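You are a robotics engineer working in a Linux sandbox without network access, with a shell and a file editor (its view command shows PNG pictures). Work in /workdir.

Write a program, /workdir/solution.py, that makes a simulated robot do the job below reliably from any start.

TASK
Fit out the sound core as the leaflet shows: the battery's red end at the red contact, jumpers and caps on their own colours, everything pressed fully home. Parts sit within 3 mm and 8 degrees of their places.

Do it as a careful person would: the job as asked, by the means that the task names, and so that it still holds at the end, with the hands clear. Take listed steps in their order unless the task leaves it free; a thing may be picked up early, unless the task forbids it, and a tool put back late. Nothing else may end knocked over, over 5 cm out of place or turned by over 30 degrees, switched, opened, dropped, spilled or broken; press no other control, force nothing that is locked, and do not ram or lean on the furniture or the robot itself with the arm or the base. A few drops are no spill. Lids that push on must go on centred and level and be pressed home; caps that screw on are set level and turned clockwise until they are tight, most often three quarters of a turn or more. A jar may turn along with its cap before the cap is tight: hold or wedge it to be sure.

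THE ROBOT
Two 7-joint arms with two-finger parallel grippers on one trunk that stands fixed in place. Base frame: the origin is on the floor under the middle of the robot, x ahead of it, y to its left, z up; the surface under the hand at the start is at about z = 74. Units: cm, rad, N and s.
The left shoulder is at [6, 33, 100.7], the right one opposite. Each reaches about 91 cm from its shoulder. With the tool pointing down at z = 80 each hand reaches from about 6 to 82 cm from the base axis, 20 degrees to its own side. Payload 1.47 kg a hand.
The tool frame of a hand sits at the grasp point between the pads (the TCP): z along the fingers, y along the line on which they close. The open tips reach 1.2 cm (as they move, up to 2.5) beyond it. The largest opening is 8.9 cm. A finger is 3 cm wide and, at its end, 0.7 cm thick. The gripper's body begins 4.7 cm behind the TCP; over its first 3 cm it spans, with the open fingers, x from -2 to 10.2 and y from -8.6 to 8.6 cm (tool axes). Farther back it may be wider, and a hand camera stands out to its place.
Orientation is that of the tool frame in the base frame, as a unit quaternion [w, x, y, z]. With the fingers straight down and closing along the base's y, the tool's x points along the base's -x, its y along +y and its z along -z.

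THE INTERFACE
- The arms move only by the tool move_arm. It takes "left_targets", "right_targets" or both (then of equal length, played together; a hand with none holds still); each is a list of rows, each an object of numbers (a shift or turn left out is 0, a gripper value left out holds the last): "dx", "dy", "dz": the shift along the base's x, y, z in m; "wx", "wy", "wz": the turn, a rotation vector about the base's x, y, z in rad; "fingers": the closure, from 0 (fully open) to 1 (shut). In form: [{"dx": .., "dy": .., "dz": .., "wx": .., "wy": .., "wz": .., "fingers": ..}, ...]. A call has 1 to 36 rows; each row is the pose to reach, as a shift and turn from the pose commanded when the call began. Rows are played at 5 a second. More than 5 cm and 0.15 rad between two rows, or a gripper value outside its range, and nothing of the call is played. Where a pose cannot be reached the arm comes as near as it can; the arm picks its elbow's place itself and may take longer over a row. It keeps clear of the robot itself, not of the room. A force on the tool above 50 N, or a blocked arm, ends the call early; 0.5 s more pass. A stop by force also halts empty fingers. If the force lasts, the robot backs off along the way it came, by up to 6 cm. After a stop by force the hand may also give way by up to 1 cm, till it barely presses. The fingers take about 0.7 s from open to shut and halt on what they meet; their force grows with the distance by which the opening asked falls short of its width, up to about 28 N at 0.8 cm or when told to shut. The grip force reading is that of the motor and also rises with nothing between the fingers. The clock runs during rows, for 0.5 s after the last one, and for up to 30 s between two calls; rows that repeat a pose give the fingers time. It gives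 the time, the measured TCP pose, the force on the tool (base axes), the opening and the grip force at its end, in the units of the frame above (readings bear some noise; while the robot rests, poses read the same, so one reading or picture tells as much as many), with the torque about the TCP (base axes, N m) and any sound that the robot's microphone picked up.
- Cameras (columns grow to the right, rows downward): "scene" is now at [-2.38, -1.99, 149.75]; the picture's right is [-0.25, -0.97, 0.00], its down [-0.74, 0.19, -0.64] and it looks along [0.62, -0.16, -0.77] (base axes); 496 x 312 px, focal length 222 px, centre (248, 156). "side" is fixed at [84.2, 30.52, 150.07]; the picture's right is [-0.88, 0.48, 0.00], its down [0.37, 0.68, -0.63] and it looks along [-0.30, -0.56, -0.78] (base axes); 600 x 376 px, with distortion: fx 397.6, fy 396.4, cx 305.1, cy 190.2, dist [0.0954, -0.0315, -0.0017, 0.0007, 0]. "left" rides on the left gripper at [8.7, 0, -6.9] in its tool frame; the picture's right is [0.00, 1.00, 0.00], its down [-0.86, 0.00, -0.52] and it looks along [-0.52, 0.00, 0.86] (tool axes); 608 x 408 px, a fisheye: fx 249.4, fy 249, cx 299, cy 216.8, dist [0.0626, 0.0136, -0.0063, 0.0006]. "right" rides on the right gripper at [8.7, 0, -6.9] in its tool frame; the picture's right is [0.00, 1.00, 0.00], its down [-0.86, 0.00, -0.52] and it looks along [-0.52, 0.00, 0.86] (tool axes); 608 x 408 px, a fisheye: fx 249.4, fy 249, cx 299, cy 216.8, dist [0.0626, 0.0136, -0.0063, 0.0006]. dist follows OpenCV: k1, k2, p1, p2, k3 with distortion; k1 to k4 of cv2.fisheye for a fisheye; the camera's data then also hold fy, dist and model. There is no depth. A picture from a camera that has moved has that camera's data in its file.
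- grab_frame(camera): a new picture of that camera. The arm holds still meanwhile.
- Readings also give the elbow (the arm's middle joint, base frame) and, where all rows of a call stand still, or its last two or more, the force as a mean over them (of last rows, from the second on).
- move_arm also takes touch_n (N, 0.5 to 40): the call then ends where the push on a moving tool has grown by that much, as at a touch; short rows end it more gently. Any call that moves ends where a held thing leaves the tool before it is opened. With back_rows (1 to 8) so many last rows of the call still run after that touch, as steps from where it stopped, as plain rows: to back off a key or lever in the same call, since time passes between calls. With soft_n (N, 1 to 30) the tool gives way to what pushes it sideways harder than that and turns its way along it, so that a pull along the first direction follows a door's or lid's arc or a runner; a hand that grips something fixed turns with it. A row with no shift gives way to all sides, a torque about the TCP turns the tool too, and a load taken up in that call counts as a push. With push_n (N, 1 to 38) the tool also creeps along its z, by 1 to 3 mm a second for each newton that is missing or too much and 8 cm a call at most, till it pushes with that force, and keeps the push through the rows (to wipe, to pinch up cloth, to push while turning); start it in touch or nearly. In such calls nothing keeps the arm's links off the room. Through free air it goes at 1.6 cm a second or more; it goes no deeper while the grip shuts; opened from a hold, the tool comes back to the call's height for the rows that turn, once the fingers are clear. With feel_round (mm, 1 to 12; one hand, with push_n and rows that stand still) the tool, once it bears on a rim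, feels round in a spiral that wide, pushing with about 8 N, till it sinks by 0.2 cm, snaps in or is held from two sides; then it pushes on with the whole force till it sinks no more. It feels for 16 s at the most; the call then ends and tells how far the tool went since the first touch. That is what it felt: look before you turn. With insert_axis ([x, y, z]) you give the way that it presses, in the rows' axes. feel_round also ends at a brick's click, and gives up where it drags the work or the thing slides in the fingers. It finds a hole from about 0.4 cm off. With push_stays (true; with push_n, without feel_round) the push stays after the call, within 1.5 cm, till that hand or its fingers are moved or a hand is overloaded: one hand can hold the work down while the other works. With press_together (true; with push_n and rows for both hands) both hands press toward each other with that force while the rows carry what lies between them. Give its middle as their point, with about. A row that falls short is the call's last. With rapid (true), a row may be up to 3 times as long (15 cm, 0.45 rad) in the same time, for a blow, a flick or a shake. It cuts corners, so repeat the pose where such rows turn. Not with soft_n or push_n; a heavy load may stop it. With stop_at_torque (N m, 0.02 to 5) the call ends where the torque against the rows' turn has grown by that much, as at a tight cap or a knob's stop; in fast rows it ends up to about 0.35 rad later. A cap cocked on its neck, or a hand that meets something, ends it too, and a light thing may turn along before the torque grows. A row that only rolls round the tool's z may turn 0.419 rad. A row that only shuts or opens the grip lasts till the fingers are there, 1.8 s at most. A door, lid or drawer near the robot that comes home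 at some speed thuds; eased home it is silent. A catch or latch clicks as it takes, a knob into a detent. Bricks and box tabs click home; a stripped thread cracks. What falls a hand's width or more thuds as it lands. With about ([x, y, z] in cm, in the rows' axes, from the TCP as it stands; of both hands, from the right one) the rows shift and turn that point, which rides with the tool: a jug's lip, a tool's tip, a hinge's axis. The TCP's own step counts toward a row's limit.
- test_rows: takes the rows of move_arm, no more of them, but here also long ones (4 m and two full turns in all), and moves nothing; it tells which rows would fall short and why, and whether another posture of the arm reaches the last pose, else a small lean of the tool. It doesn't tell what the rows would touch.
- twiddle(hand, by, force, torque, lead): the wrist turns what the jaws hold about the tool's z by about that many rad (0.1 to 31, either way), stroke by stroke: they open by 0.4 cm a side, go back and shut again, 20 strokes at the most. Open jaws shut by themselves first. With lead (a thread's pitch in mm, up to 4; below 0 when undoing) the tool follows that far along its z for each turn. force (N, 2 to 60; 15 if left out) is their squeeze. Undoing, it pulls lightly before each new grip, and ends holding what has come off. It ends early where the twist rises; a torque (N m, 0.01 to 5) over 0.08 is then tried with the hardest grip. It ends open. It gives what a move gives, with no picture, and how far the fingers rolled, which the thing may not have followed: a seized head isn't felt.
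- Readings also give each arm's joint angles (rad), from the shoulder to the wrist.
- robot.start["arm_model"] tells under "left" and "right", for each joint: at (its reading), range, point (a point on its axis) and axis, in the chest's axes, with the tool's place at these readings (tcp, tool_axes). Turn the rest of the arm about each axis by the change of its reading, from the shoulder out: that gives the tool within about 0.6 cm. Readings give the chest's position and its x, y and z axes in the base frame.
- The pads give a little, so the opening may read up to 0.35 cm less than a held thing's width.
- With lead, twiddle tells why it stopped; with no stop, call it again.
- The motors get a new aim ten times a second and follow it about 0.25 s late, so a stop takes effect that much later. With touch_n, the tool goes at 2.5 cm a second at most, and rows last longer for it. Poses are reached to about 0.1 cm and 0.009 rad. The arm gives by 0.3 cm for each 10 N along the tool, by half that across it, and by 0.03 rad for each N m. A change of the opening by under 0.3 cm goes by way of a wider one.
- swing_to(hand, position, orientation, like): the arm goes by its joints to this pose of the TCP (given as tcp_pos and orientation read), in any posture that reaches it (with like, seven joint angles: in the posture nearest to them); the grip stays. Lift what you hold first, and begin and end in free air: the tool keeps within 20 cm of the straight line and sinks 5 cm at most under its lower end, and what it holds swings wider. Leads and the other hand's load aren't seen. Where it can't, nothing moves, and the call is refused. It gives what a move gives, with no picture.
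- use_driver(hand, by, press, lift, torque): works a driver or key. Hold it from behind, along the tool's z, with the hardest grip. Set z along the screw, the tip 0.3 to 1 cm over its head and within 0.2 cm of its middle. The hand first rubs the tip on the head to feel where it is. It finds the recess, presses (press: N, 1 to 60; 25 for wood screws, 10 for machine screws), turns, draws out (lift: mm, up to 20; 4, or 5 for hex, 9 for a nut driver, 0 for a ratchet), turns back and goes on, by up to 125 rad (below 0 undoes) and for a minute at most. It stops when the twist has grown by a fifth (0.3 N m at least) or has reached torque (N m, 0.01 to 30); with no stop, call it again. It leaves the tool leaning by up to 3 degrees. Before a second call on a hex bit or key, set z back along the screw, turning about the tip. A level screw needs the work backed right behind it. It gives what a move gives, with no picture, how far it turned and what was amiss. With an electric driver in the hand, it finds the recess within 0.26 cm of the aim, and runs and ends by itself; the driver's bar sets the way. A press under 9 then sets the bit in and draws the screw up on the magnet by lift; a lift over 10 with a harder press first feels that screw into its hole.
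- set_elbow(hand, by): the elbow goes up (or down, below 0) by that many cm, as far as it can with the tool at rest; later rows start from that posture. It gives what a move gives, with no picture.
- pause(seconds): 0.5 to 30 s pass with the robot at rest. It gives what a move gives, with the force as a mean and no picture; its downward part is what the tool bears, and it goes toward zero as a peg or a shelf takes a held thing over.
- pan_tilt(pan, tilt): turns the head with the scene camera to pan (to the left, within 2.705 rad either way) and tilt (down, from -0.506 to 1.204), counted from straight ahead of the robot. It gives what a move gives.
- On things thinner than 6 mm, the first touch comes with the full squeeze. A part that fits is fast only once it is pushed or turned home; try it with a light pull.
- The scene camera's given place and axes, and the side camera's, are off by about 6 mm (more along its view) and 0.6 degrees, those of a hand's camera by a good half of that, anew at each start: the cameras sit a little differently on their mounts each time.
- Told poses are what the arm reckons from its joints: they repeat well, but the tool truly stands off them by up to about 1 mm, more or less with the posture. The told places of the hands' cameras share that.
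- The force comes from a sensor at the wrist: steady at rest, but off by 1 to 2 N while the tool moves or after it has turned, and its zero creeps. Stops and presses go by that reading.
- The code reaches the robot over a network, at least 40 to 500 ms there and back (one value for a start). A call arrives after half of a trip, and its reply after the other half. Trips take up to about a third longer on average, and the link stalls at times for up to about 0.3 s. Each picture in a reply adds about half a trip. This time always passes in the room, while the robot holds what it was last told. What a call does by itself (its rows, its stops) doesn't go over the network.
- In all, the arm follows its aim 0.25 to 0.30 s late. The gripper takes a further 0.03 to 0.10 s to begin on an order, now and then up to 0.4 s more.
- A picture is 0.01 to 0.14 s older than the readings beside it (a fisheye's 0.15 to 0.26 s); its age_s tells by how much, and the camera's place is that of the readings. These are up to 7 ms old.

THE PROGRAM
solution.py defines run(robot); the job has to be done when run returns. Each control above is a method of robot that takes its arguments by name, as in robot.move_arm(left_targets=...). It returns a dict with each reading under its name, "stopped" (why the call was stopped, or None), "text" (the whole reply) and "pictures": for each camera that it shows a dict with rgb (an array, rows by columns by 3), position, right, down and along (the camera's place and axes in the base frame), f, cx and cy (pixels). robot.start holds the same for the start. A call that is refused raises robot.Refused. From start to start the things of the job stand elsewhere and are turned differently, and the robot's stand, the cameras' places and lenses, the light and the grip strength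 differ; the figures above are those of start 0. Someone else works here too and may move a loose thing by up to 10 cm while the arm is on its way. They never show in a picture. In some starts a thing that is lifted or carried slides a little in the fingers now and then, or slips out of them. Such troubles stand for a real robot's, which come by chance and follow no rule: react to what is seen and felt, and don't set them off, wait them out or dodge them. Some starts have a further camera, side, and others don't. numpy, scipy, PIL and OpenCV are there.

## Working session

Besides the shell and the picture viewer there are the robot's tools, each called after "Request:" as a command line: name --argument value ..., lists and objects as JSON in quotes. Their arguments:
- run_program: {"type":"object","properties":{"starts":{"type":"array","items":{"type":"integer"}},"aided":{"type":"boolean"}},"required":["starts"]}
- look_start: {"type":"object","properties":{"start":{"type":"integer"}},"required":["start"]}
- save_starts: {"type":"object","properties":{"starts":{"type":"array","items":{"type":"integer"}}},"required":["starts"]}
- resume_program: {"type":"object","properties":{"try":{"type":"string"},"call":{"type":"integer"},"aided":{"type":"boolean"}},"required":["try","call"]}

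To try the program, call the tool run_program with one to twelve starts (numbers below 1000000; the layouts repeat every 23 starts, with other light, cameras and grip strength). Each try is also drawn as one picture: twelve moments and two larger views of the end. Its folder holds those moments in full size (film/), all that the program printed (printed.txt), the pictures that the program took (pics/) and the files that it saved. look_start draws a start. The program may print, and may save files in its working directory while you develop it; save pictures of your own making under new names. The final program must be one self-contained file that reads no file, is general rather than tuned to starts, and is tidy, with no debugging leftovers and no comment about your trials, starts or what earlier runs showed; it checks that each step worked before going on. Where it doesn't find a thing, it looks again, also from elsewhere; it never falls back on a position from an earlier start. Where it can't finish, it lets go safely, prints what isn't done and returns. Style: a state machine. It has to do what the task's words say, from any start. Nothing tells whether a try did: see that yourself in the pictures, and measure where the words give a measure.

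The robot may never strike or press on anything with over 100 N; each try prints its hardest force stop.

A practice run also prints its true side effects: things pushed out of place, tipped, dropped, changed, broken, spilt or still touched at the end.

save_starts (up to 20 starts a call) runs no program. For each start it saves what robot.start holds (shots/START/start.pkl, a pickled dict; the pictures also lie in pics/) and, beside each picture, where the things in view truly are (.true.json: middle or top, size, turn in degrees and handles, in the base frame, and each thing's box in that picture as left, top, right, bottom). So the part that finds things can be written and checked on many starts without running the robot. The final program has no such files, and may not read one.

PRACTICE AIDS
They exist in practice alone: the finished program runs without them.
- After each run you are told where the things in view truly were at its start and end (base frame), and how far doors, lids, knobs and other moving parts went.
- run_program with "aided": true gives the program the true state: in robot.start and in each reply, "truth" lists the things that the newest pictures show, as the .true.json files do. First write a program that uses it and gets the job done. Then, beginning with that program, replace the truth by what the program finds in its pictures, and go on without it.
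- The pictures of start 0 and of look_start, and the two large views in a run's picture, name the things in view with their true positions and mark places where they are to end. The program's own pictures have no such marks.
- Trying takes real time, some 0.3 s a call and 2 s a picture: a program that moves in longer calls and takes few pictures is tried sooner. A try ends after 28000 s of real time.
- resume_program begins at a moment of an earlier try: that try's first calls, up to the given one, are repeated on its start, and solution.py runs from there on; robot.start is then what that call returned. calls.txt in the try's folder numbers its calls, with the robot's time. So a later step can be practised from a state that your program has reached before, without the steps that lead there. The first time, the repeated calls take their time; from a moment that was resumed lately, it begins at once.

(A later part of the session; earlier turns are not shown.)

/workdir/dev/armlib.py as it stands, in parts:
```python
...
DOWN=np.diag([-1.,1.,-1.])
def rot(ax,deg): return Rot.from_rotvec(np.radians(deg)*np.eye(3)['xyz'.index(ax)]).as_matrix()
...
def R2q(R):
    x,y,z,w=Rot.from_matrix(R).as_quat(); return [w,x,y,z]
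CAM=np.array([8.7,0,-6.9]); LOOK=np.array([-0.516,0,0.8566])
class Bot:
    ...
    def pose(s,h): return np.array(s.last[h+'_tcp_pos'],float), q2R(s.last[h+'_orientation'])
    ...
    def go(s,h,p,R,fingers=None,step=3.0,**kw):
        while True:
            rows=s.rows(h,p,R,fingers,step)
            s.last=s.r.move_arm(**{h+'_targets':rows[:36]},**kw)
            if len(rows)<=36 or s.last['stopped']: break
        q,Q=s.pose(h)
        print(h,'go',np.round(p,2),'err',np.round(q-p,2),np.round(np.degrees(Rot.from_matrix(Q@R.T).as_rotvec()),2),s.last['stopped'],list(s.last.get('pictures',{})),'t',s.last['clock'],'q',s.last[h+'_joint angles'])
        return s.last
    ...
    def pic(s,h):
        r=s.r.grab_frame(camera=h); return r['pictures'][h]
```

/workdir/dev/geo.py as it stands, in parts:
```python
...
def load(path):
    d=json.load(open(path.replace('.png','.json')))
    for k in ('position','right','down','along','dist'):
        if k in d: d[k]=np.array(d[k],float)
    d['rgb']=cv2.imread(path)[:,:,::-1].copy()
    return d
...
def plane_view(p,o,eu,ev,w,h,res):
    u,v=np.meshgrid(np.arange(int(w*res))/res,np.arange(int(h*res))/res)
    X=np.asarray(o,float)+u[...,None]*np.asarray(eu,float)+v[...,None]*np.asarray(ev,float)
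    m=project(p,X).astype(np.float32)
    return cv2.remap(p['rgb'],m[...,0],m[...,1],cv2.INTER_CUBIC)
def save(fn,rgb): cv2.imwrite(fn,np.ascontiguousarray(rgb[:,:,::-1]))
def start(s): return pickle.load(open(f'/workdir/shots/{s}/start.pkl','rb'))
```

View /workdir/pics/a.png

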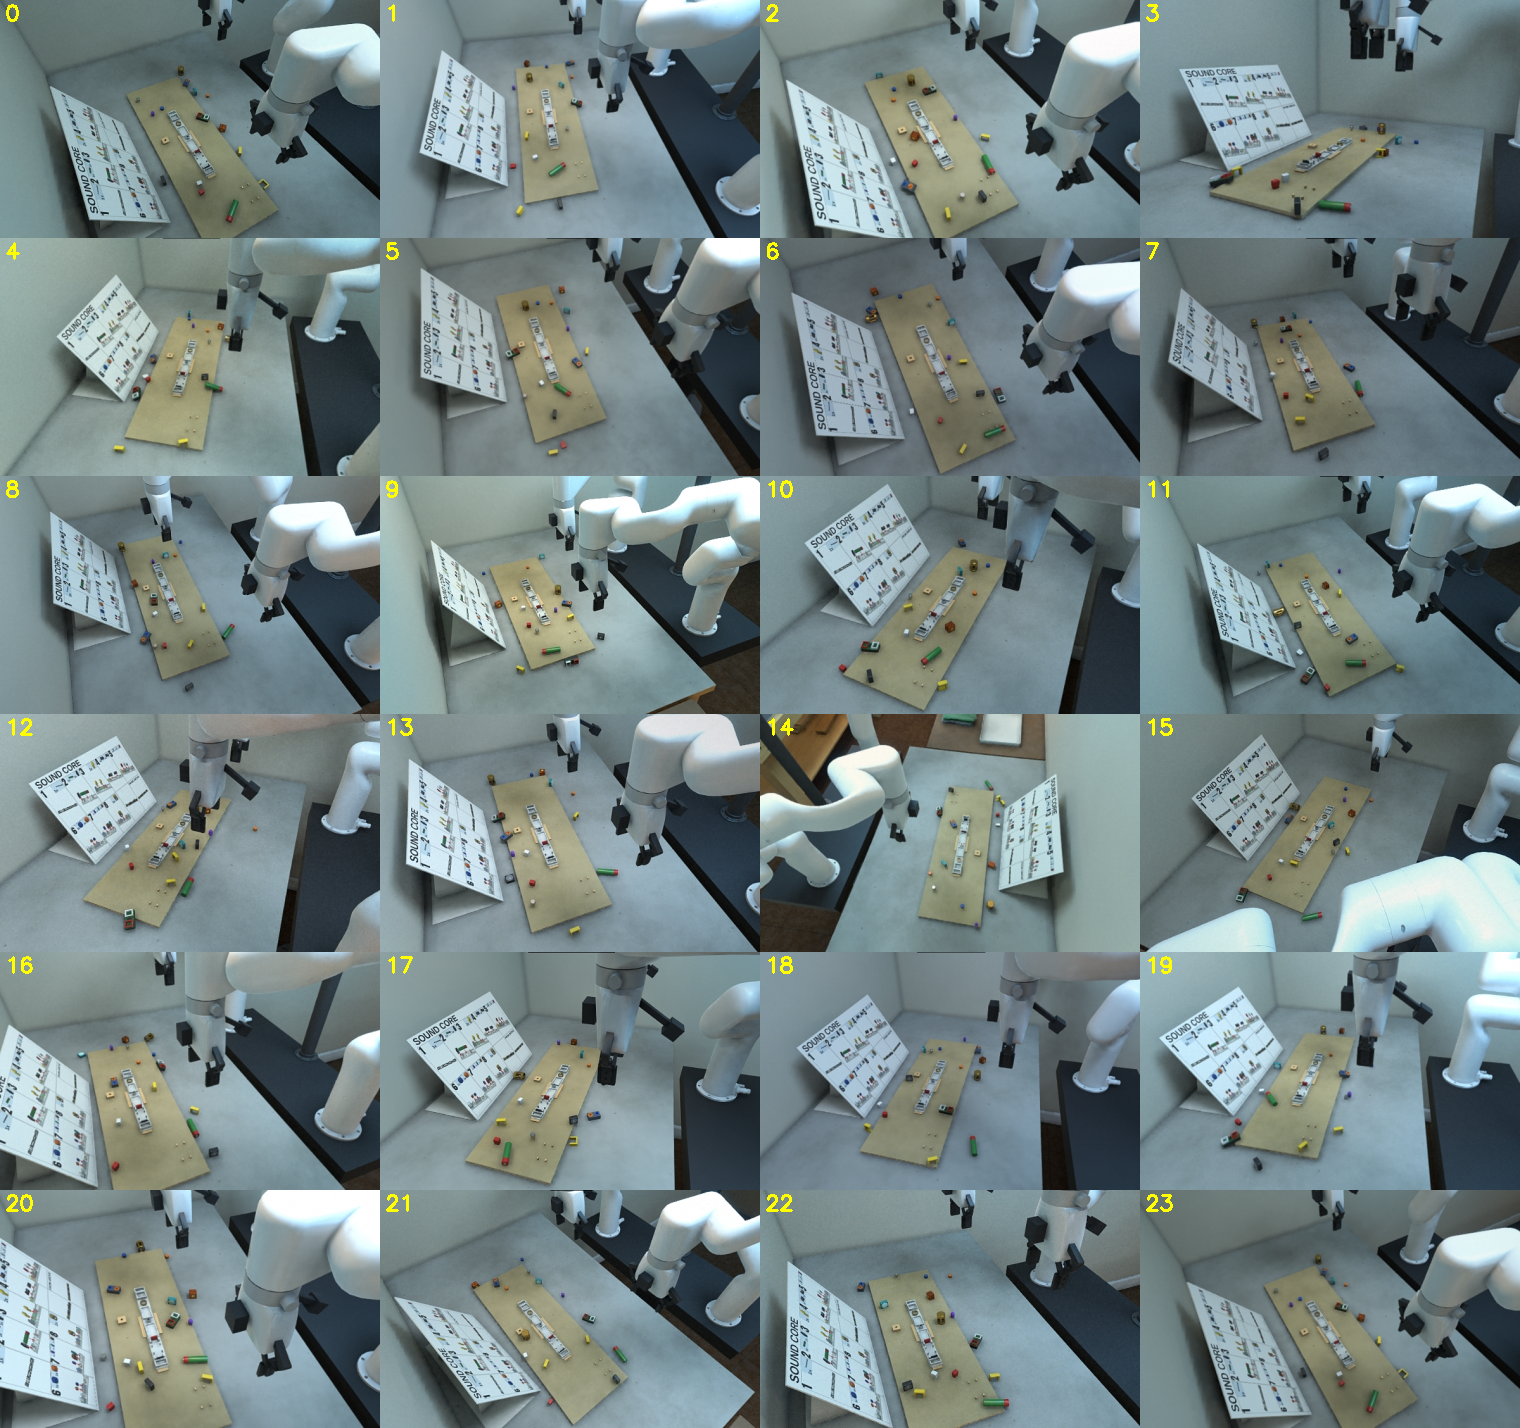

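```bash
cd /workdir; cat > dev/kin.py <<'E'
class Chain:
    """Forward and inverse kinematics of one arm, for many postures at once."""
    def __init__(self, start, hand):
        model = start['arm_model'][hand]
        axes = np.array(start['chest axes'], float).T
        origin = np.array(start['chest position'], float)
        self.at = np.array(model['at'])
        self.low, self.high = np.array(model['range']).T
        self.points = np.array(model['point']) @ axes.T + origin
        self.axes = np.array(model['axis']) @ axes.T
        self.axes /= np.linalg.norm(self.axes, axis=1, keepdims=True)
        self.tcp = axes @ model['tcp'] + origin
        self.tool = Rot.from_matrix(axes @ np.array(model['tool_axes']).T).as_matrix()
        self.cross = np.array([np.cross(np.eye(3), a) for a in self.axes])

    def forward(self, q):
        d = np.atleast_2d(q) - self.at
        R = np.broadcast_to(np.eye(3), (len(d), 3, 3))
        t = np.zeros((len(d), 3))
        points, axes = [], []
        for j in range(7):
            points.append(R @ self.points[j] + t)
            axes.append(R @ self.axes[j])
            K = self.cross[j]
            R = R @ (np.eye(3) + np.sin(d[:, j, None, None]) * K + (1 - np.cos(d[:, j, None, None])) * (K @ K))
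            t = points[-1] - R @ self.points[j]
        return R @ self.tcp + t, R @ self.tool, np.stack(points, 1), np.stack(axes, 1)
E
python3 - <<'E'
import sys; sys.path.insert(0,'dev')
from geo import *
from armlib import *
exec(open('dev/kin.py').read())
np.set_printoptions(precision=3,suppress=True,linewidth=150)
for h in ('left','right'):
    c=Chain(start(0),h)
    p,R,P,A=c.forward(np.zeros(7)); print(p,R,P,A,sep='\n')
    for s in (1,8,14):
        S=start(s); p,R,_,_=c.forward(S[h+'_joint angles']); print(p-S[h+'_tcp_pos'])
E
```

```text
[[ -4.087  33.016 188.918]]
[[[-1. -0. -0.]
  [ 0. -1. -0.]
  [-0. -0.  1.]]]
[[[  6.017  33.009 100.7  ]
  [  6.017  33.009 100.7  ]
  [  6.014  33.011 129.996]
  [ 11.266  33.01  129.999]
  [  3.517  33.01  164.244]
  [  3.517  33.01  164.244]
  [ -4.089  33.015 173.938]]]
[[[ 0.  0. -1.]
  [ 0.  1.  0.]
  [ 0. -0. -1.]
  [ 0.  1.  0.]
  [-0.  0. -1.]
  [ 0.  1.  0.]
  [ 0.  0. -1.]]]
[[-0.015  0.062 -0.066]]
[[ 0.001  0.049 -0.071]]
[[0.081 0.013 0.024]]
[[ -4.098 -32.984 188.93 ]]
[[[-1. -0. -0.]
  [ 0. -1.  0.]
  [-0.  0.  1.]]]
[[[  6.003 -32.991 100.7  ]
  [  6.003 -32.991 100.7  ]
  [  6.006 -32.987 130.002]
  [ 11.257 -32.989 130.002]
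  [  3.512 -32.991 164.253]
  [  3.512 -32.991 164.253]
  [ -4.089 -32.984 173.95 ]]]
[[[ 0.  0.  1.]
  [ 0.  1.  0.]
  [-0.  0.  1.]
  [ 0.  1.  0.]
  [ 0. -0.  1.]
  [ 0.  1.  0.]
  [-0.  0.  1.]]]
[[0.001 0.065 0.012]]
[[ 0.005  0.015 -0.028]]
[[ 0.041 -0.045  0.023]]
```

```bash
cd /workdir; cat >> dev/kin.py <<'E'

    def error(self, q, p, R):
        at, turned, points, axes = self.forward(q)
        e = np.hstack([(p - at) / 30, Rot.from_matrix(R @ turned.transpose(0, 2, 1)).as_rotvec()])
        J = np.concatenate([np.cross(axes, at[:, None] - points) / 30, axes], 2).transpose(0, 2, 1)
        return e, J

    def inverse(self, p, R, seed=None):
        """Elbow-up joint angles for tool poses, and whether each pose is reached."""
        p, R = np.atleast_2d(p), np.reshape(R, (-1, 3, 3))
        if seed is None:
            wrist = p - 24 * R[:, :, 2] - self.points[0]
            q = np.tile([0, 0.3, 0, 1.5, 0, 1.3, 0.], (len(p), 1))
            q[:, 0] = np.arctan2(wrist[:, 1], wrist[:, 0]) * self.axes[0, 2]
        else:
            q = np.array(np.broadcast_to(seed, (len(p), 7)), float)
        ease = np.array([1, 1, 0.5, 1, 1, 1, 1.])
        for i in range(40):
            e, J = self.error(q, p, R)
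            if i == 0 and seed is None:
                q[:, 6] = np.einsum('ni,ni->n', e[:, 3:], J[:, 3:, 6])
                continue
            back = np.zeros_like(q)
            if i < 30:
                back[:, 2] = -0.3 * q[:, 2]
            Jw = J * ease
            lack = e - np.einsum('nij,nj->ni', J, back)
            step = back + ease * np.einsum('nij,ni->nj', Jw, np.linalg.solve(Jw @ Jw.transpose(0, 2, 1) + 2e-3 * np.eye(6), lack[..., None])[..., 0])
            q += step / np.maximum(1, np.abs(step).max(1, keepdims=True) / 0.4)
            q[:, :6] = np.clip(q[:, :6], self.low[:6] + 0.05, self.high[:6] - 0.05)
            q[:, 3] = np.maximum(q[:, 3], 0.55)
        q[:, 6] = (q[:, 6] + np.pi) % (2 * np.pi) - np.pi
        e, _ = self.error(q, p, R)
        return q, (np.abs(e).max(1) < 0.004) & (np.abs(q[:, 6]) < self.high[6] - 0.1)
E
cat >> dev/armlib.py <<'E'
    def swing(s,h,p,R):
        if not hasattr(s,'ch'): s.ch={k:Chain(s.r.start,k) for k in('left','right')}
        q,ok=s.ch[h].inverse(p,R)
        if not ok[0]: print('no ik',h,np.round(p,1),q.round(2)); return None
        t0=s.last['clock']
        try: s.last=s.r.swing_to(hand=h,position=[float(v) for v in p],orientation=[float(v) for v in R2q(R)],like=[float(v) for v in q[0]])
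        except s.r.Refused as e: print('refused',e); return None
        a,Q=s.pose(h)
        print(h,'swing',np.round(p,1),'err',np.round(a-p,2),np.round(np.degrees(Rot.from_matrix(Q@R.T).as_rotvec()),2),s.last['stopped'],'dt',round(s.last['clock']-t0,1),'dq',np.round(s.last[h+'_joint angles']-q[0],2))
        return s.last
    def fingers(s,h,f,n=4):
        s.last=s.r.move_arm(**{h+'_targets':[{'fingers':f}]*n}); print('fingers',f,s.last[h+'_opening'],s.last[h+'_finger_force'])
E
python3 - <<'E'
import sys,time; sys.path.insert(0,'dev')
from geo import *
from armlib import *
exec(open('dev/kin.py').read())
np.set_printoptions(precision=2,suppress=True,linewidth=150)
c=Chain(start(0),'right')
for tilt in (0,15,30):
  for x in (60,70,74,77,80,84,88):
    q,ok=c.inverse([x,-33,77],rot('y',-tilt)@rot('z',90)@DOWN); print(tilt,x,q,ok)
t=time.time()
N=1000; rng=np.random.default_rng(0)
R=np.array([rot('z',rng.uniform(0,360))@rot('y',rng.uniform(-60,30))@DOWN for _ in range(N)])
p=np.c_[rng.uniform(45,65,N),rng.uniform(-45,-10,N),np.full(N,77)]
q,ok=c.inverse(p,R); print(time.time()-t,ok.mean(),np.abs(q[ok]).max(0),q[ok].min(0))
E
cat dev/armlib.py dev/kin.py - > solution.py <<'E'
def run(robot):
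    b=Bot(robot)
    b.go('left',[50,12,100],DOWN)
    # right camera looks along +y at the left hand
    R=rot('z',90)@rot('y',-59)@DOWN
    for yaw in (90,180,270,10):
        b.swing('left',[50,12,100],rot('z',yaw)@DOWN)
        if yaw==90:
            cam=np.array([50,-16,109]); b.swing('right',cam-R@CAM,R)
        b.pic('right')
        if yaw in(90,180):
            b.fingers('left',0.8); b.pic('right'); b.fingers('left',0)
    b.swing('left',[50,12,100],rot('z',90)@DOWN)
    cam=np.array([50,-12,101]); b.swing('right',cam-R@CAM,R)
    for f in (0,.2,.4,.6,.7,.8,.9,1):
        b.fingers('left',f); b.pic('right'); b.pic('left')
    b.swing('left',[50,12,100],rot('z',180)@DOWN)
    for f in (1,.8,0):
        b.fingers('left',f); b.pic('right')
    print(robot.test_rows(left_targets=[dict(dx=.4)]))
E
```

```text
0 60 [[ 0.    0.51  0.    1.95 -0.    0.67  1.57]] [ True]
0 70 [[ 0.    0.81  0.    1.44 -0.    0.89  1.57]] [ True]
0 74 [[0.   0.97 0.   1.15 0.   1.02 1.57]] [ True]
0 77 [[0.   1.15 0.   0.83 0.   1.17 1.57]] [ True]
0 80 [[ 0.    1.27 -0.    0.55  0.    1.33  1.57]] [False]
0 84 [[0.   1.6  0.   0.55 0.   1.73 1.57]] [False]
0 88 [[ 0.19  2.01  0.1   0.55 -1.1   3.06  0.43]] [False]
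15 60 [[ 0.    0.43 -0.    2.21 -0.    0.24  1.57]] [ True]
15 70 [[ 0.    0.68 -0.    1.77 -0.    0.43  1.57]] [ True]
15 74 [[ 0.    0.79 -0.    1.56 -0.    0.53  1.57]] [ True]
15 77 [[ 0.    0.89 -0.    1.38  0.    0.61  1.57]] [ True]
15 80 [[ 0.    1.01 -0.    1.16  0.    0.71  1.57]] [ True]
15 84 [[ 0.    1.28 -0.    0.67  0.    0.93  1.57]] [ True]
15 88 [[ 0.    1.47 -0.    0.55  0.    1.17  1.57]] [False]
30 60 [[-0.    0.44  0.    2.39  0.   -0.22  1.57]] [ True]
30 70 [[ 0.    0.65 -0.    1.99  0.01 -0.02  1.56]] [ True]
30 74 [[ 0.    0.74 -0.    1.81  0.    0.06  1.57]] [ True]
30 77 [[ 0.    0.82 -0.    1.66  0.    0.14  1.57]] [ True]
30 80 [[ 0.    0.9  -0.    1.5   0.    0.22  1.57]] [ True]
30 84 [[ 0.    1.04 -0.    1.23  0.    0.34  1.57]] [ True]
30 88 [[ 0.    1.26 -0.    0.83  0.    0.53  1.57]] [ True]
0.15026044845581055 0.916 [0.7  1.33 0.14 2.71 2.93 2.17 2.95] [-0.51  0.11 -0.14  0.55 -2.93 -0.32 -2.95]
```

Request:
run_program --starts '[0]'

```text
start 0: the program ran to its end; ended at 63 s after 50 calls; force stops 0; side effects: none; picture: runs/005_start0/film.png
truly, at the start (base frame, cm): speaker middle [75.2, -5.6, 75.3], turned 176.0 degrees; lens block middle [46.7, -36.6, 75.3], turned 171.0 degrees; copper light module middle [46.9, -14.6, 75.2], turned 40.0 degrees; purple crystal middle [67.4, -32.9, 76.4], turned 143.0 degrees; crystal cage middle [46.1, -51.0, 75.9], turned -4.0 degrees; green battery middle [61.4, 13.0, 76.0], turned 36.0 degrees; battery clip middle [47.2, -3.1, 75.1], turned 143.0 degrees; battery clip middle [47.4, 10.2, 74.5], turned -112.0 degrees; sound card middle [51.1, -22.2, 76.0], turned 131.0 degrees; red jumper middle [66.6, 3.9, 76.1], turned -84.0 degrees; white jumper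 middle [65.8, 1.1, 76.1], turned -95.0 degrees; cutoff pin middle [69.7, -42.4, 76.1], turned -91.0 degrees; switch block middle [47.4, -43.0, 75.8], turned 50.0 degrees; orange button cap middle [42.7, -32.6, 74.6], turned 133.0 degrees; blue button cap middle [63.0, -34.2, 75.7], turned -141.0 degrees; core spine middle [60.8, -15.2, 76.2], turned -90.0 degrees
truly, at the end (base frame, cm): speaker middle [75.2, -5.6, 75.3], turned 176.0 degrees; lens block middle [46.7, -36.6, 75.3], turned 171.0 degrees; copper light module middle [46.9, -14.6, 75.2], turned 40.0 degrees; purple crystal middle [67.4, -32.9, 76.4], turned 143.0 degrees; crystal cage middle [46.1, -51.0, 75.9], turned -4.0 degrees; green battery middle [61.4, 13.0, 76.0], turned 36.0 degrees; battery clip middle [47.2, -3.1, 75.1], turned 143.0 degrees; battery clip middle [47.4, 10.2, 74.5], turned -112.0 degrees; sound card middle [51.1, -22.2, 76.0], turned 131.0 degrees; red jumper middle [66.6, 3.9, 76.1], turned -84.0 degrees; white jumper middle [65.8, 1.1, 76.1], turned -95.0 degrees; cutoff pin middle [69.7, -42.4, 76.1], turned -91.0 degrees; switch block middle [47.4, -43.0, 75.8], turned 50.0 degrees; orange button cap middle [42.7, -32.6, 74.6], turned 133.0 degrees; blue button cap middle [63.0, -34.2, 75.7], turned -141.0 degrees; core spine middle [60.8, -15.2, 76.2], turned -90.0 degrees
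left go [ 50  12 100] err [-0.07  0.03 -0.09] [0.   0.11 0.  ] None [] t 1.1 q [0.044, 0.042, 0.408, 1.904, -0.016, 1.201, -2.684]
left swing [ 50  12 100] err [0.05 0.   0.01] [0.08 0.08 0.16] None dt 2.7 dq [-0.36  0.01  0.37 -0.01 -0.02  0.    0.01]
right swing [ 50.   -5.6 112.9] err [ 0.06  0.02 -0.05] [-0.03  0.32  0.09] None dt 2.4 dq [-0.01  0.01  0.01 -0.01 -0.    0.01  0.  ]
fingers 0.8 1.76 0.0
fingers 0 8.83 0.0
left swing [ 50  12 100] err [0.06 0.03 0.  ] [-0.11  0.23 -0.11] None dt 2.8 dq [-0.33  0.01  0.33 -0.   -0.01  0.    0.01]
fingers 0.8 1.81 0.0
fingers 0 8.88 0.0
left swing [ 50  12 100] err [ 0.04  0.03 -0.03] [-0.24 -0.08  0.  ] None dt 2.7 dq [-0.29  0.    0.29  0.   -0.01 -0.01  0.01]
left swing [ 50  12 100] err [0.04 0.   0.  ] [-0.01  0.11  0.21] None dt 6.4 dq [-0.35  0.01  0.36 -0.   -0.02  0.    0.02]
left swing [ 50  12 100] err [0.04 0.01 0.  ] [0.   0.16 0.16] None dt 2.9 dq [-0.32  0.01  0.33 -0.   -0.01  0.    0.01]
right swing [ 50.   -1.6 104.9] err [-0.01  0.03  0.03] [0.4  0.03 0.11] None dt 1.2 dq [-0.07  0.    0.07 -0.    0.01  0.01 -0.01]
fingers 0 8.88 0.0
fingers 0.2 7.08 0.0
fingers 0.4 5.28 0.1
fingers 0.6 3.6 0.1
fingers 0.7 2.67 0.1
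fingers 0.8 1.81 0.0
fingers 0.9 0.8 0.0
fingers 1 0.0 22.2
left swing [ 50  12 100] err [ 0.03  0.   -0.01] [-0.23  0.11  0.11] None dt 3.5 dq [-0.29  0.    0.29 -0.   -0.01  0.    0.01]
fingers 1 0.0 22.7
fingers 0.8 1.81 0.0
fingers 0 8.88 0.1
{'stopped': None, 'text': 'left hand would fall short: row 1 (row 1: the arm is stretched; short by 19.3 cm and 0.0 rad; no clear posture reaches the last pose from here)', 'left hand would fall short': 'row 1 (row 1: the arm is stretched; short by 19.3 cm and 0.0 rad; no clear posture reaches the last pose from here)', 'pictures': {}}
```

```bash
cd /workdir; python3 - <<'E'
import sys,glob; sys.path.insert(0,'dev')
from geo import *
fs=sorted(glob.glob('runs/005_start0/pics/*_right.png')); print(len(fs))
def grid(p,mode):
    res=20
    im=plane_view(p,[32,12,134],[1,0,0],[0,0,-1],36,40,res).copy()
    for x in range(-16,17,4):
        cv2.line(im,((x+18)*res,0),((x+18)*res,800),(255,255,0) if x else (255,0,0),1); cv2.putText(im,str(x),((x+18)*res+2,790),0,.45,(255,255,0))
    for z in range(-4,34,4):
        cv2.line(im,(0,(34-z)*res),(720,(34-z)*res),(255,255,0) if z else (255,0,0),1); cv2.putText(im,str(z),(2,(34-z)*res-2),0,.45,(255,255,0))
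    return im
ims=[grid(load(f),0) for f in fs[1:7]]
save('pics/a.png',np.vstack([np.hstack([ims[0],ims[2]]),np.hstack([ims[3],ims[5]])]))
E
```

```text
18
```

View /workdir/pics/a.png

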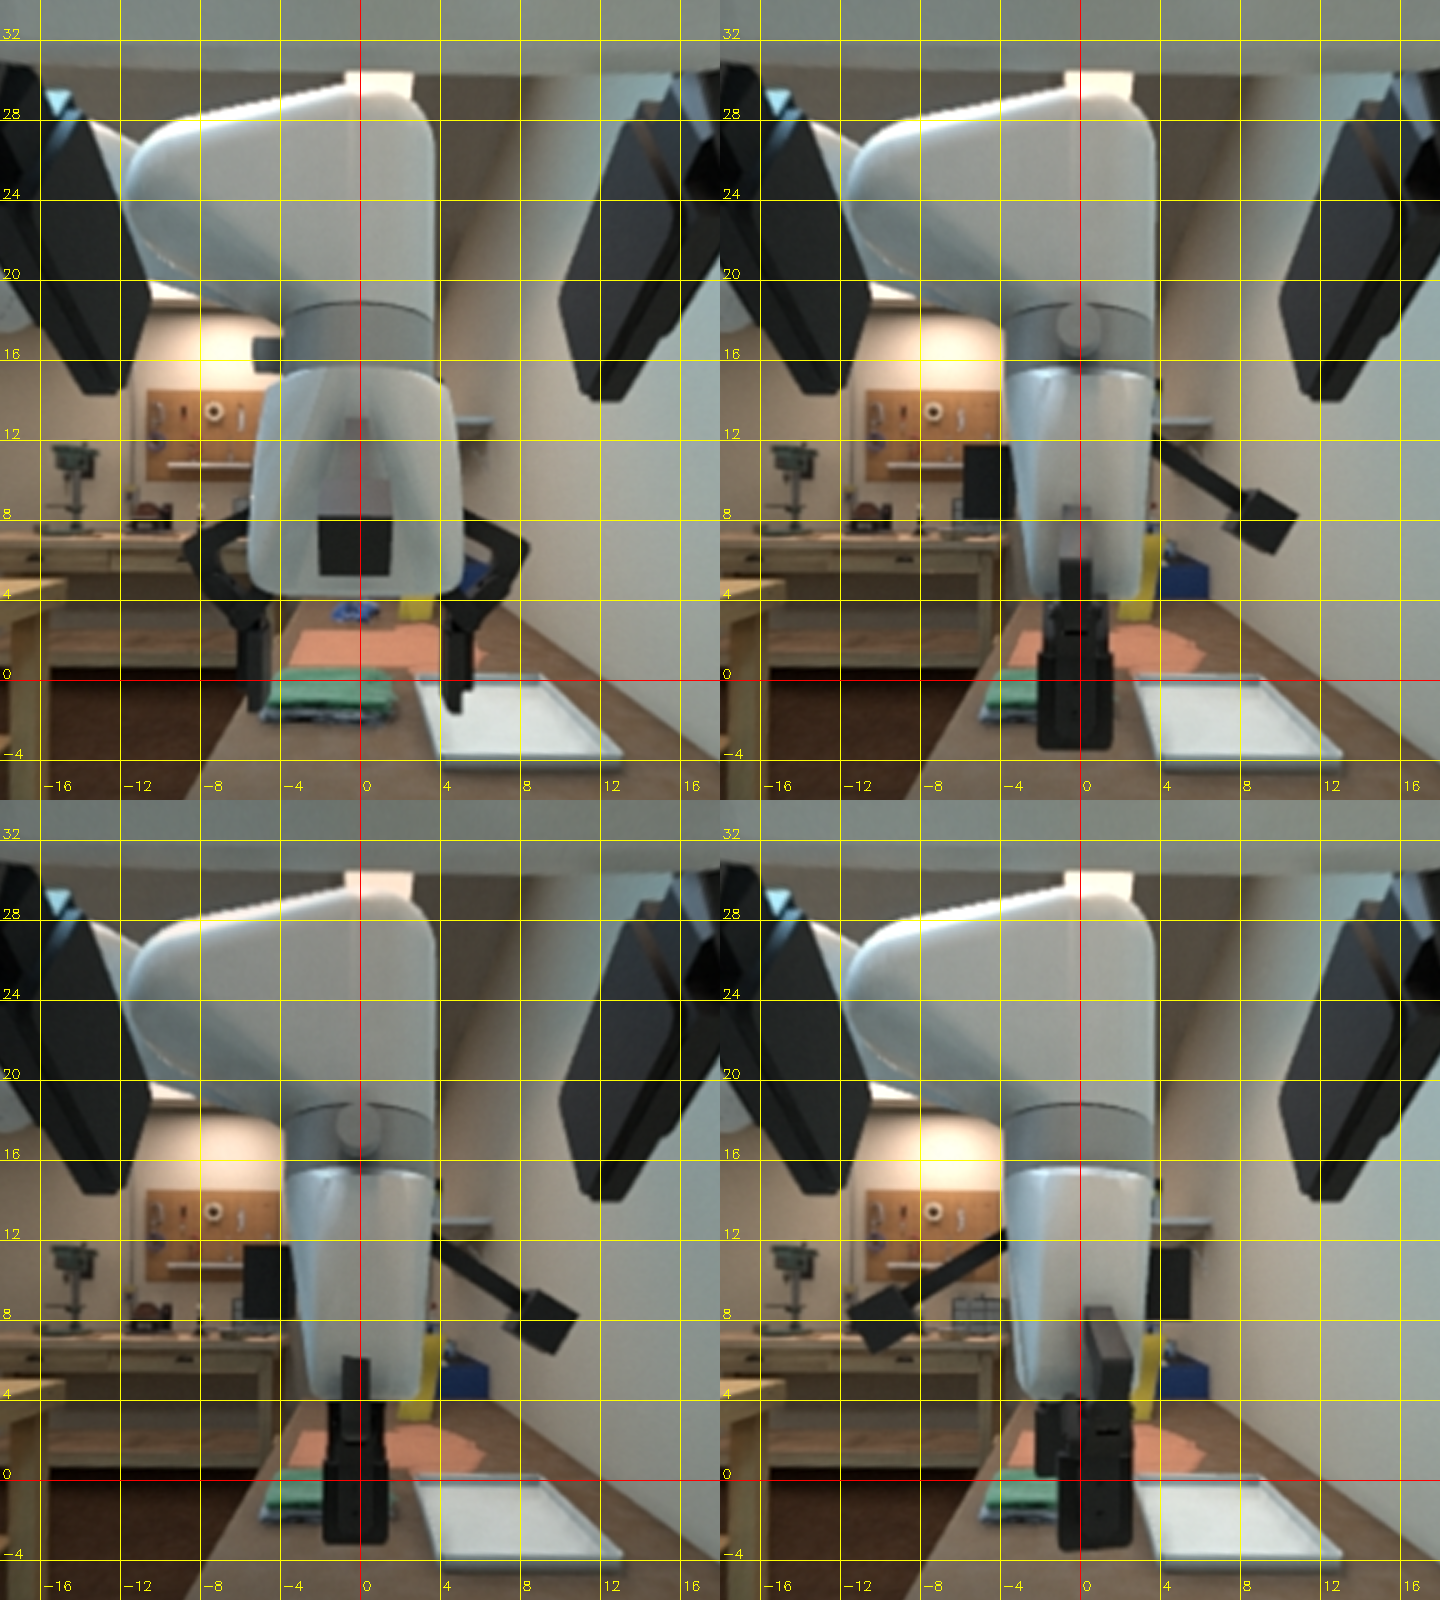

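```bash
cd /workdir; python3 - <<'E'
import sys,glob; sys.path.insert(0,'dev')
from geo import *
fs=sorted(glob.glob('runs/005_start0/pics/*_right.png'))
def grid(p,y=12):
    res=30
    im=plane_view(p,[41.5,y,109],[1,0,0],[0,0,-1],17,13,res).copy()
    im=(255*(im/255.)**.6).astype(np.uint8)
    for x in range(-8,9,2):
        u=int((x+8.5)*res); cv2.line(im,(u,0),(u,800),(255,255,0) if x else (255,0,0),1); cv2.putText(im,str(x),(u+2,385),0,.45,(255,255,0))
    for z in range(-2,10,2):
        cv2.line(im,(0,(9-z)*res),(720,(9-z)*res),(255,255,0) if z else (255,0,0),1); cv2.putText(im,str(z),(2,(9-z)*res-2),0,.45,(255,255,0))
    return im
ims=[grid(load(fs[i])) for i in (7,9,12,14,15,16)]
save('pics/a.png',np.vstack([np.hstack(ims[:3]),np.hstack(ims[3:])]))
fs=sorted(glob.glob('runs/005_start0/pics/*_left.png'))
ims=[(255*(load(fs[i])['rgb'][190:,100:500]/255.)**.6).astype(np.uint8) for i in (1,3,6,8)]
save('pics/b.png',cv2.resize(np.vstack([np.hstack(ims[:2]),np.hstack(ims[2:])]),None,fx=2,fy=2,interpolation=cv2.INTER_CUBIC))
E
```

```text
(no output)
```

View /workdir/pics/a.png

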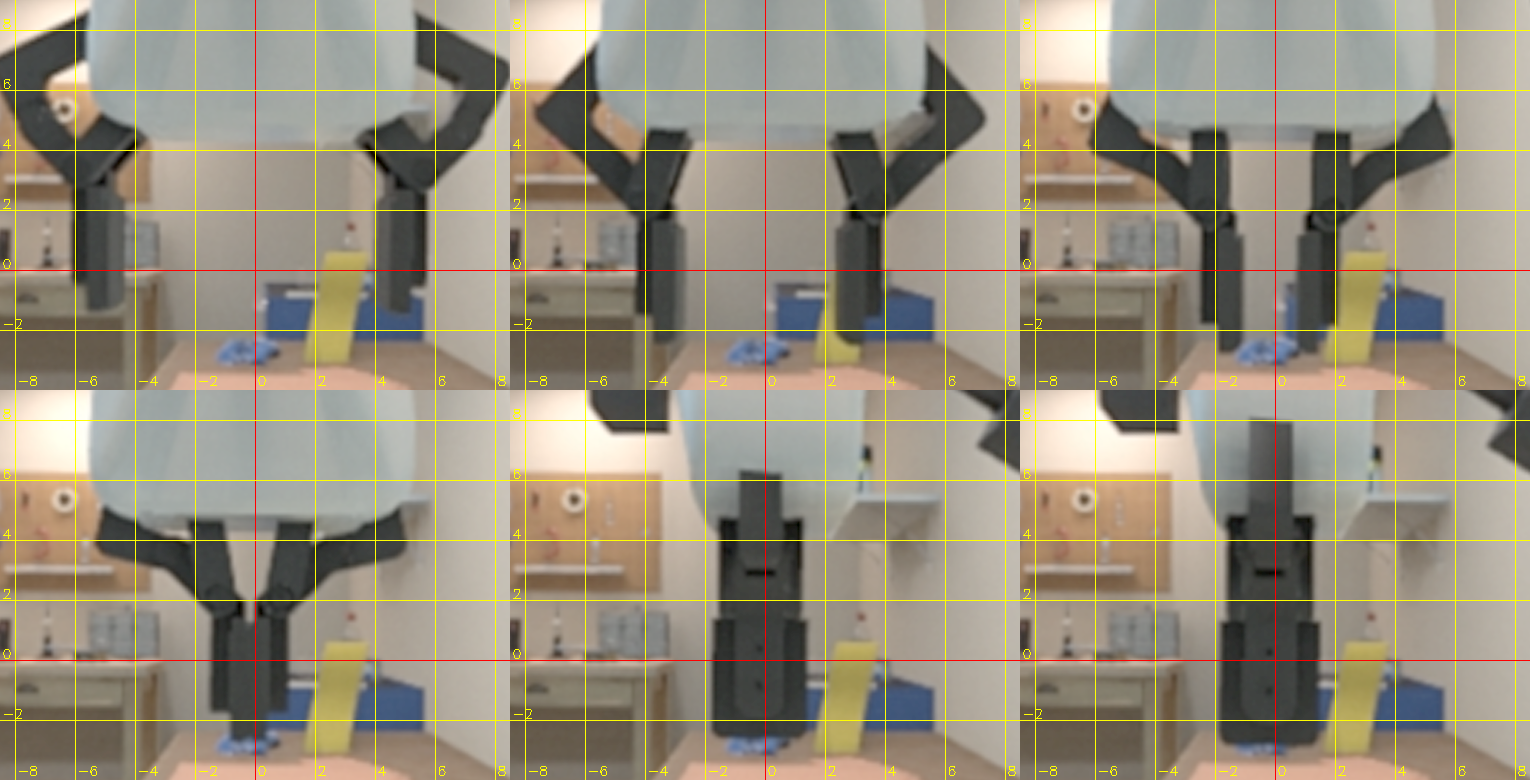

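View /workdir/pics/b.png

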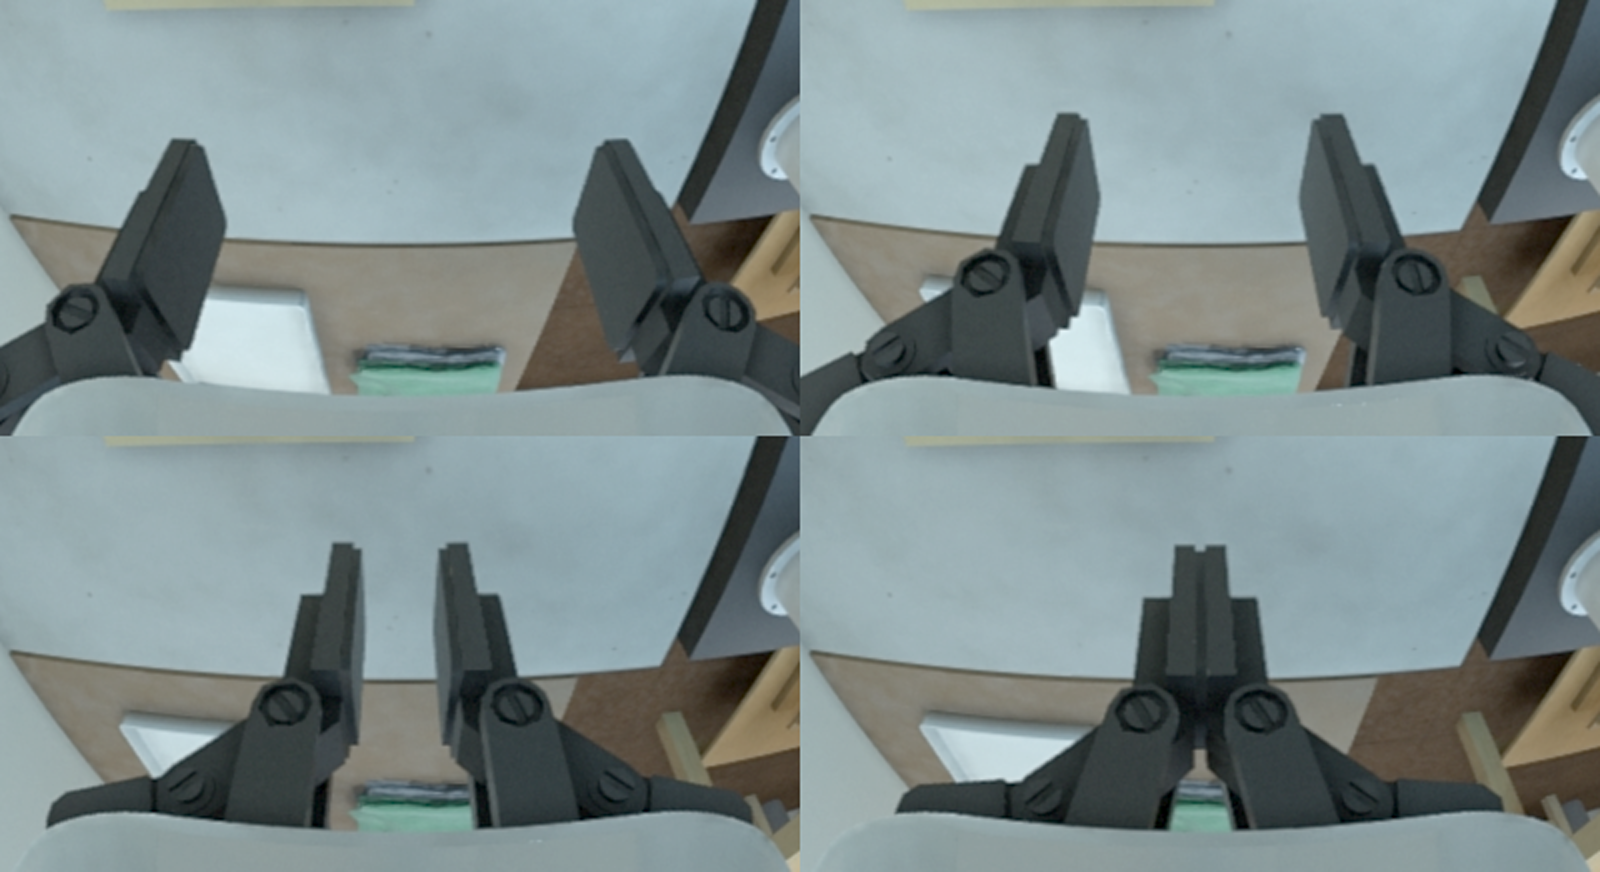

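```bash
cd /workdir; cat > dev/model_run.py <<'E'
HP=np.array([[x,y,z] for x in(-1.5,1.5) for y in(-5.3,5.3) for z in (1.3,)]+[[x,y,z] for x in(-1,1) for y in(-8.7,8.7) for z in(-6.5,)]+[[x,y,z] for x,z in((9.8,-6),(11.1,-8.2),(-6,-7.8),(-6,-12)) for y in(-1.6,1.6)]+[[x,y,z] for x in(-3,3) for y in(-5.5,5.5) for z in(-4.5,-16)])
def run(robot):
    b=Bot(robot)
    T=robot.start['truth']; 
    if isinstance(T,dict): T=T['things']
    sp=[t for t in T if t['name']=='speaker'][0]['centre']
    key={(75.2,-5.6):0,(57.0,23.3):2,(75.0,-0.6):13,(45.7,29.2):16,(63.5,18.7):19,(65.6,24.1):8,(44.4,24.6):9}[tuple(sp[:2])]
    want={0:['lens block','copper light module','purple crystal','crystal cage','green battery','battery clip','sound card','red jumper','cutoff pin','switch block','orange button cap'],
          2:['speaker','cutoff pin'],13:['copper light module'],16:['crystal cage'],19:['cutoff pin'],8:['blue button cap'],9:['sound card','switch block']}[key]
    tg=[(t['name'],np.array(t['centre'])) for t in T if t['name'] in want]
    if key==0: tg+=[('spine%d'%i,np.array([60.8,y,76.])) for i,y in enumerate((-27.5,-22,-15,-8,-2.5))]+[('stand',np.array([68,-19,75.8]))]
    ly=[t for t in T if t['name']=='core spine'][0]['centre']
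    ch={k:Chain(robot.start,k) for k in('left','right')}
    park={'left':[25,58,105],'right':[25,-58,105]}
    for h in park: b.swing(h,park[h],rot('z',180)@DOWN)
    log=[]
    for h in('right','left'):
        mine=[(n,c) for n,c in tg if (c[1]<0)==(h=='right')]
        if not mine: continue
        for az,views in ((0,((30,45,8.5),(20,20,9.5))),(60,((35,60,9.5),)),(90,((30,45,8.5),)),(135,((20,20,9.5),)),(180,((30,45,8.5),)),(240,((35,60,9.5),)),(270,((30,45,8.5),)),(315,((20,20,9.5),))):
          for t,e,d in views:
            first=True
            for n,c in sorted(mine,key=lambda a:a[1][1]):
                Z=rot('z',az); R=Z@rot('y',-t)@DOWN
                cam=np.array([c[0],c[1],76])+d*Z@[-np.sin(np.radians(e)),0,np.cos(np.radians(e))]
                p=cam-R@CAM; W=HP@R.T+p
                if (W[:,0]-(ly[0]+18)-(W[:,2]-74)*.5).max()>-1: continue
                if np.hypot(W[:,0]-46.1,W[:,1]+51)[W[:,2]<78.5].min(initial=9)<4: continue
                q,ok=ch[h].inverse(np.array([p,p+[0,0,10]]),np.array([R,R]))
                if not ok.all(): continue
                a,Q=b.pose(h)
                if a[2]<86: b.go(h,a+[0,0,10],Q,step=4.9)
                if b.swing(h,p+[0,0,10],R) is None: continue
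                b.go(h,p,R,touch_n=None) if 0 else b.go(h,p,R,step=3)
                P=b.pic(h); P.update(name=n,centre=c,hand=h,tool=b.pose(h),q=b.last[h+'_joint angles']); log.append(P)
        a,Q=b.pose(h); b.go(h,a+[0,0,12],Q); b.swing(h,park[h],rot('z',180)@DOWN)
    pickle.dump(log,open('views.pkl','wb'))
E
cat dev/armlib.py dev/kin.py dev/model_run.py > solution.py
```

```text
(no output)
```

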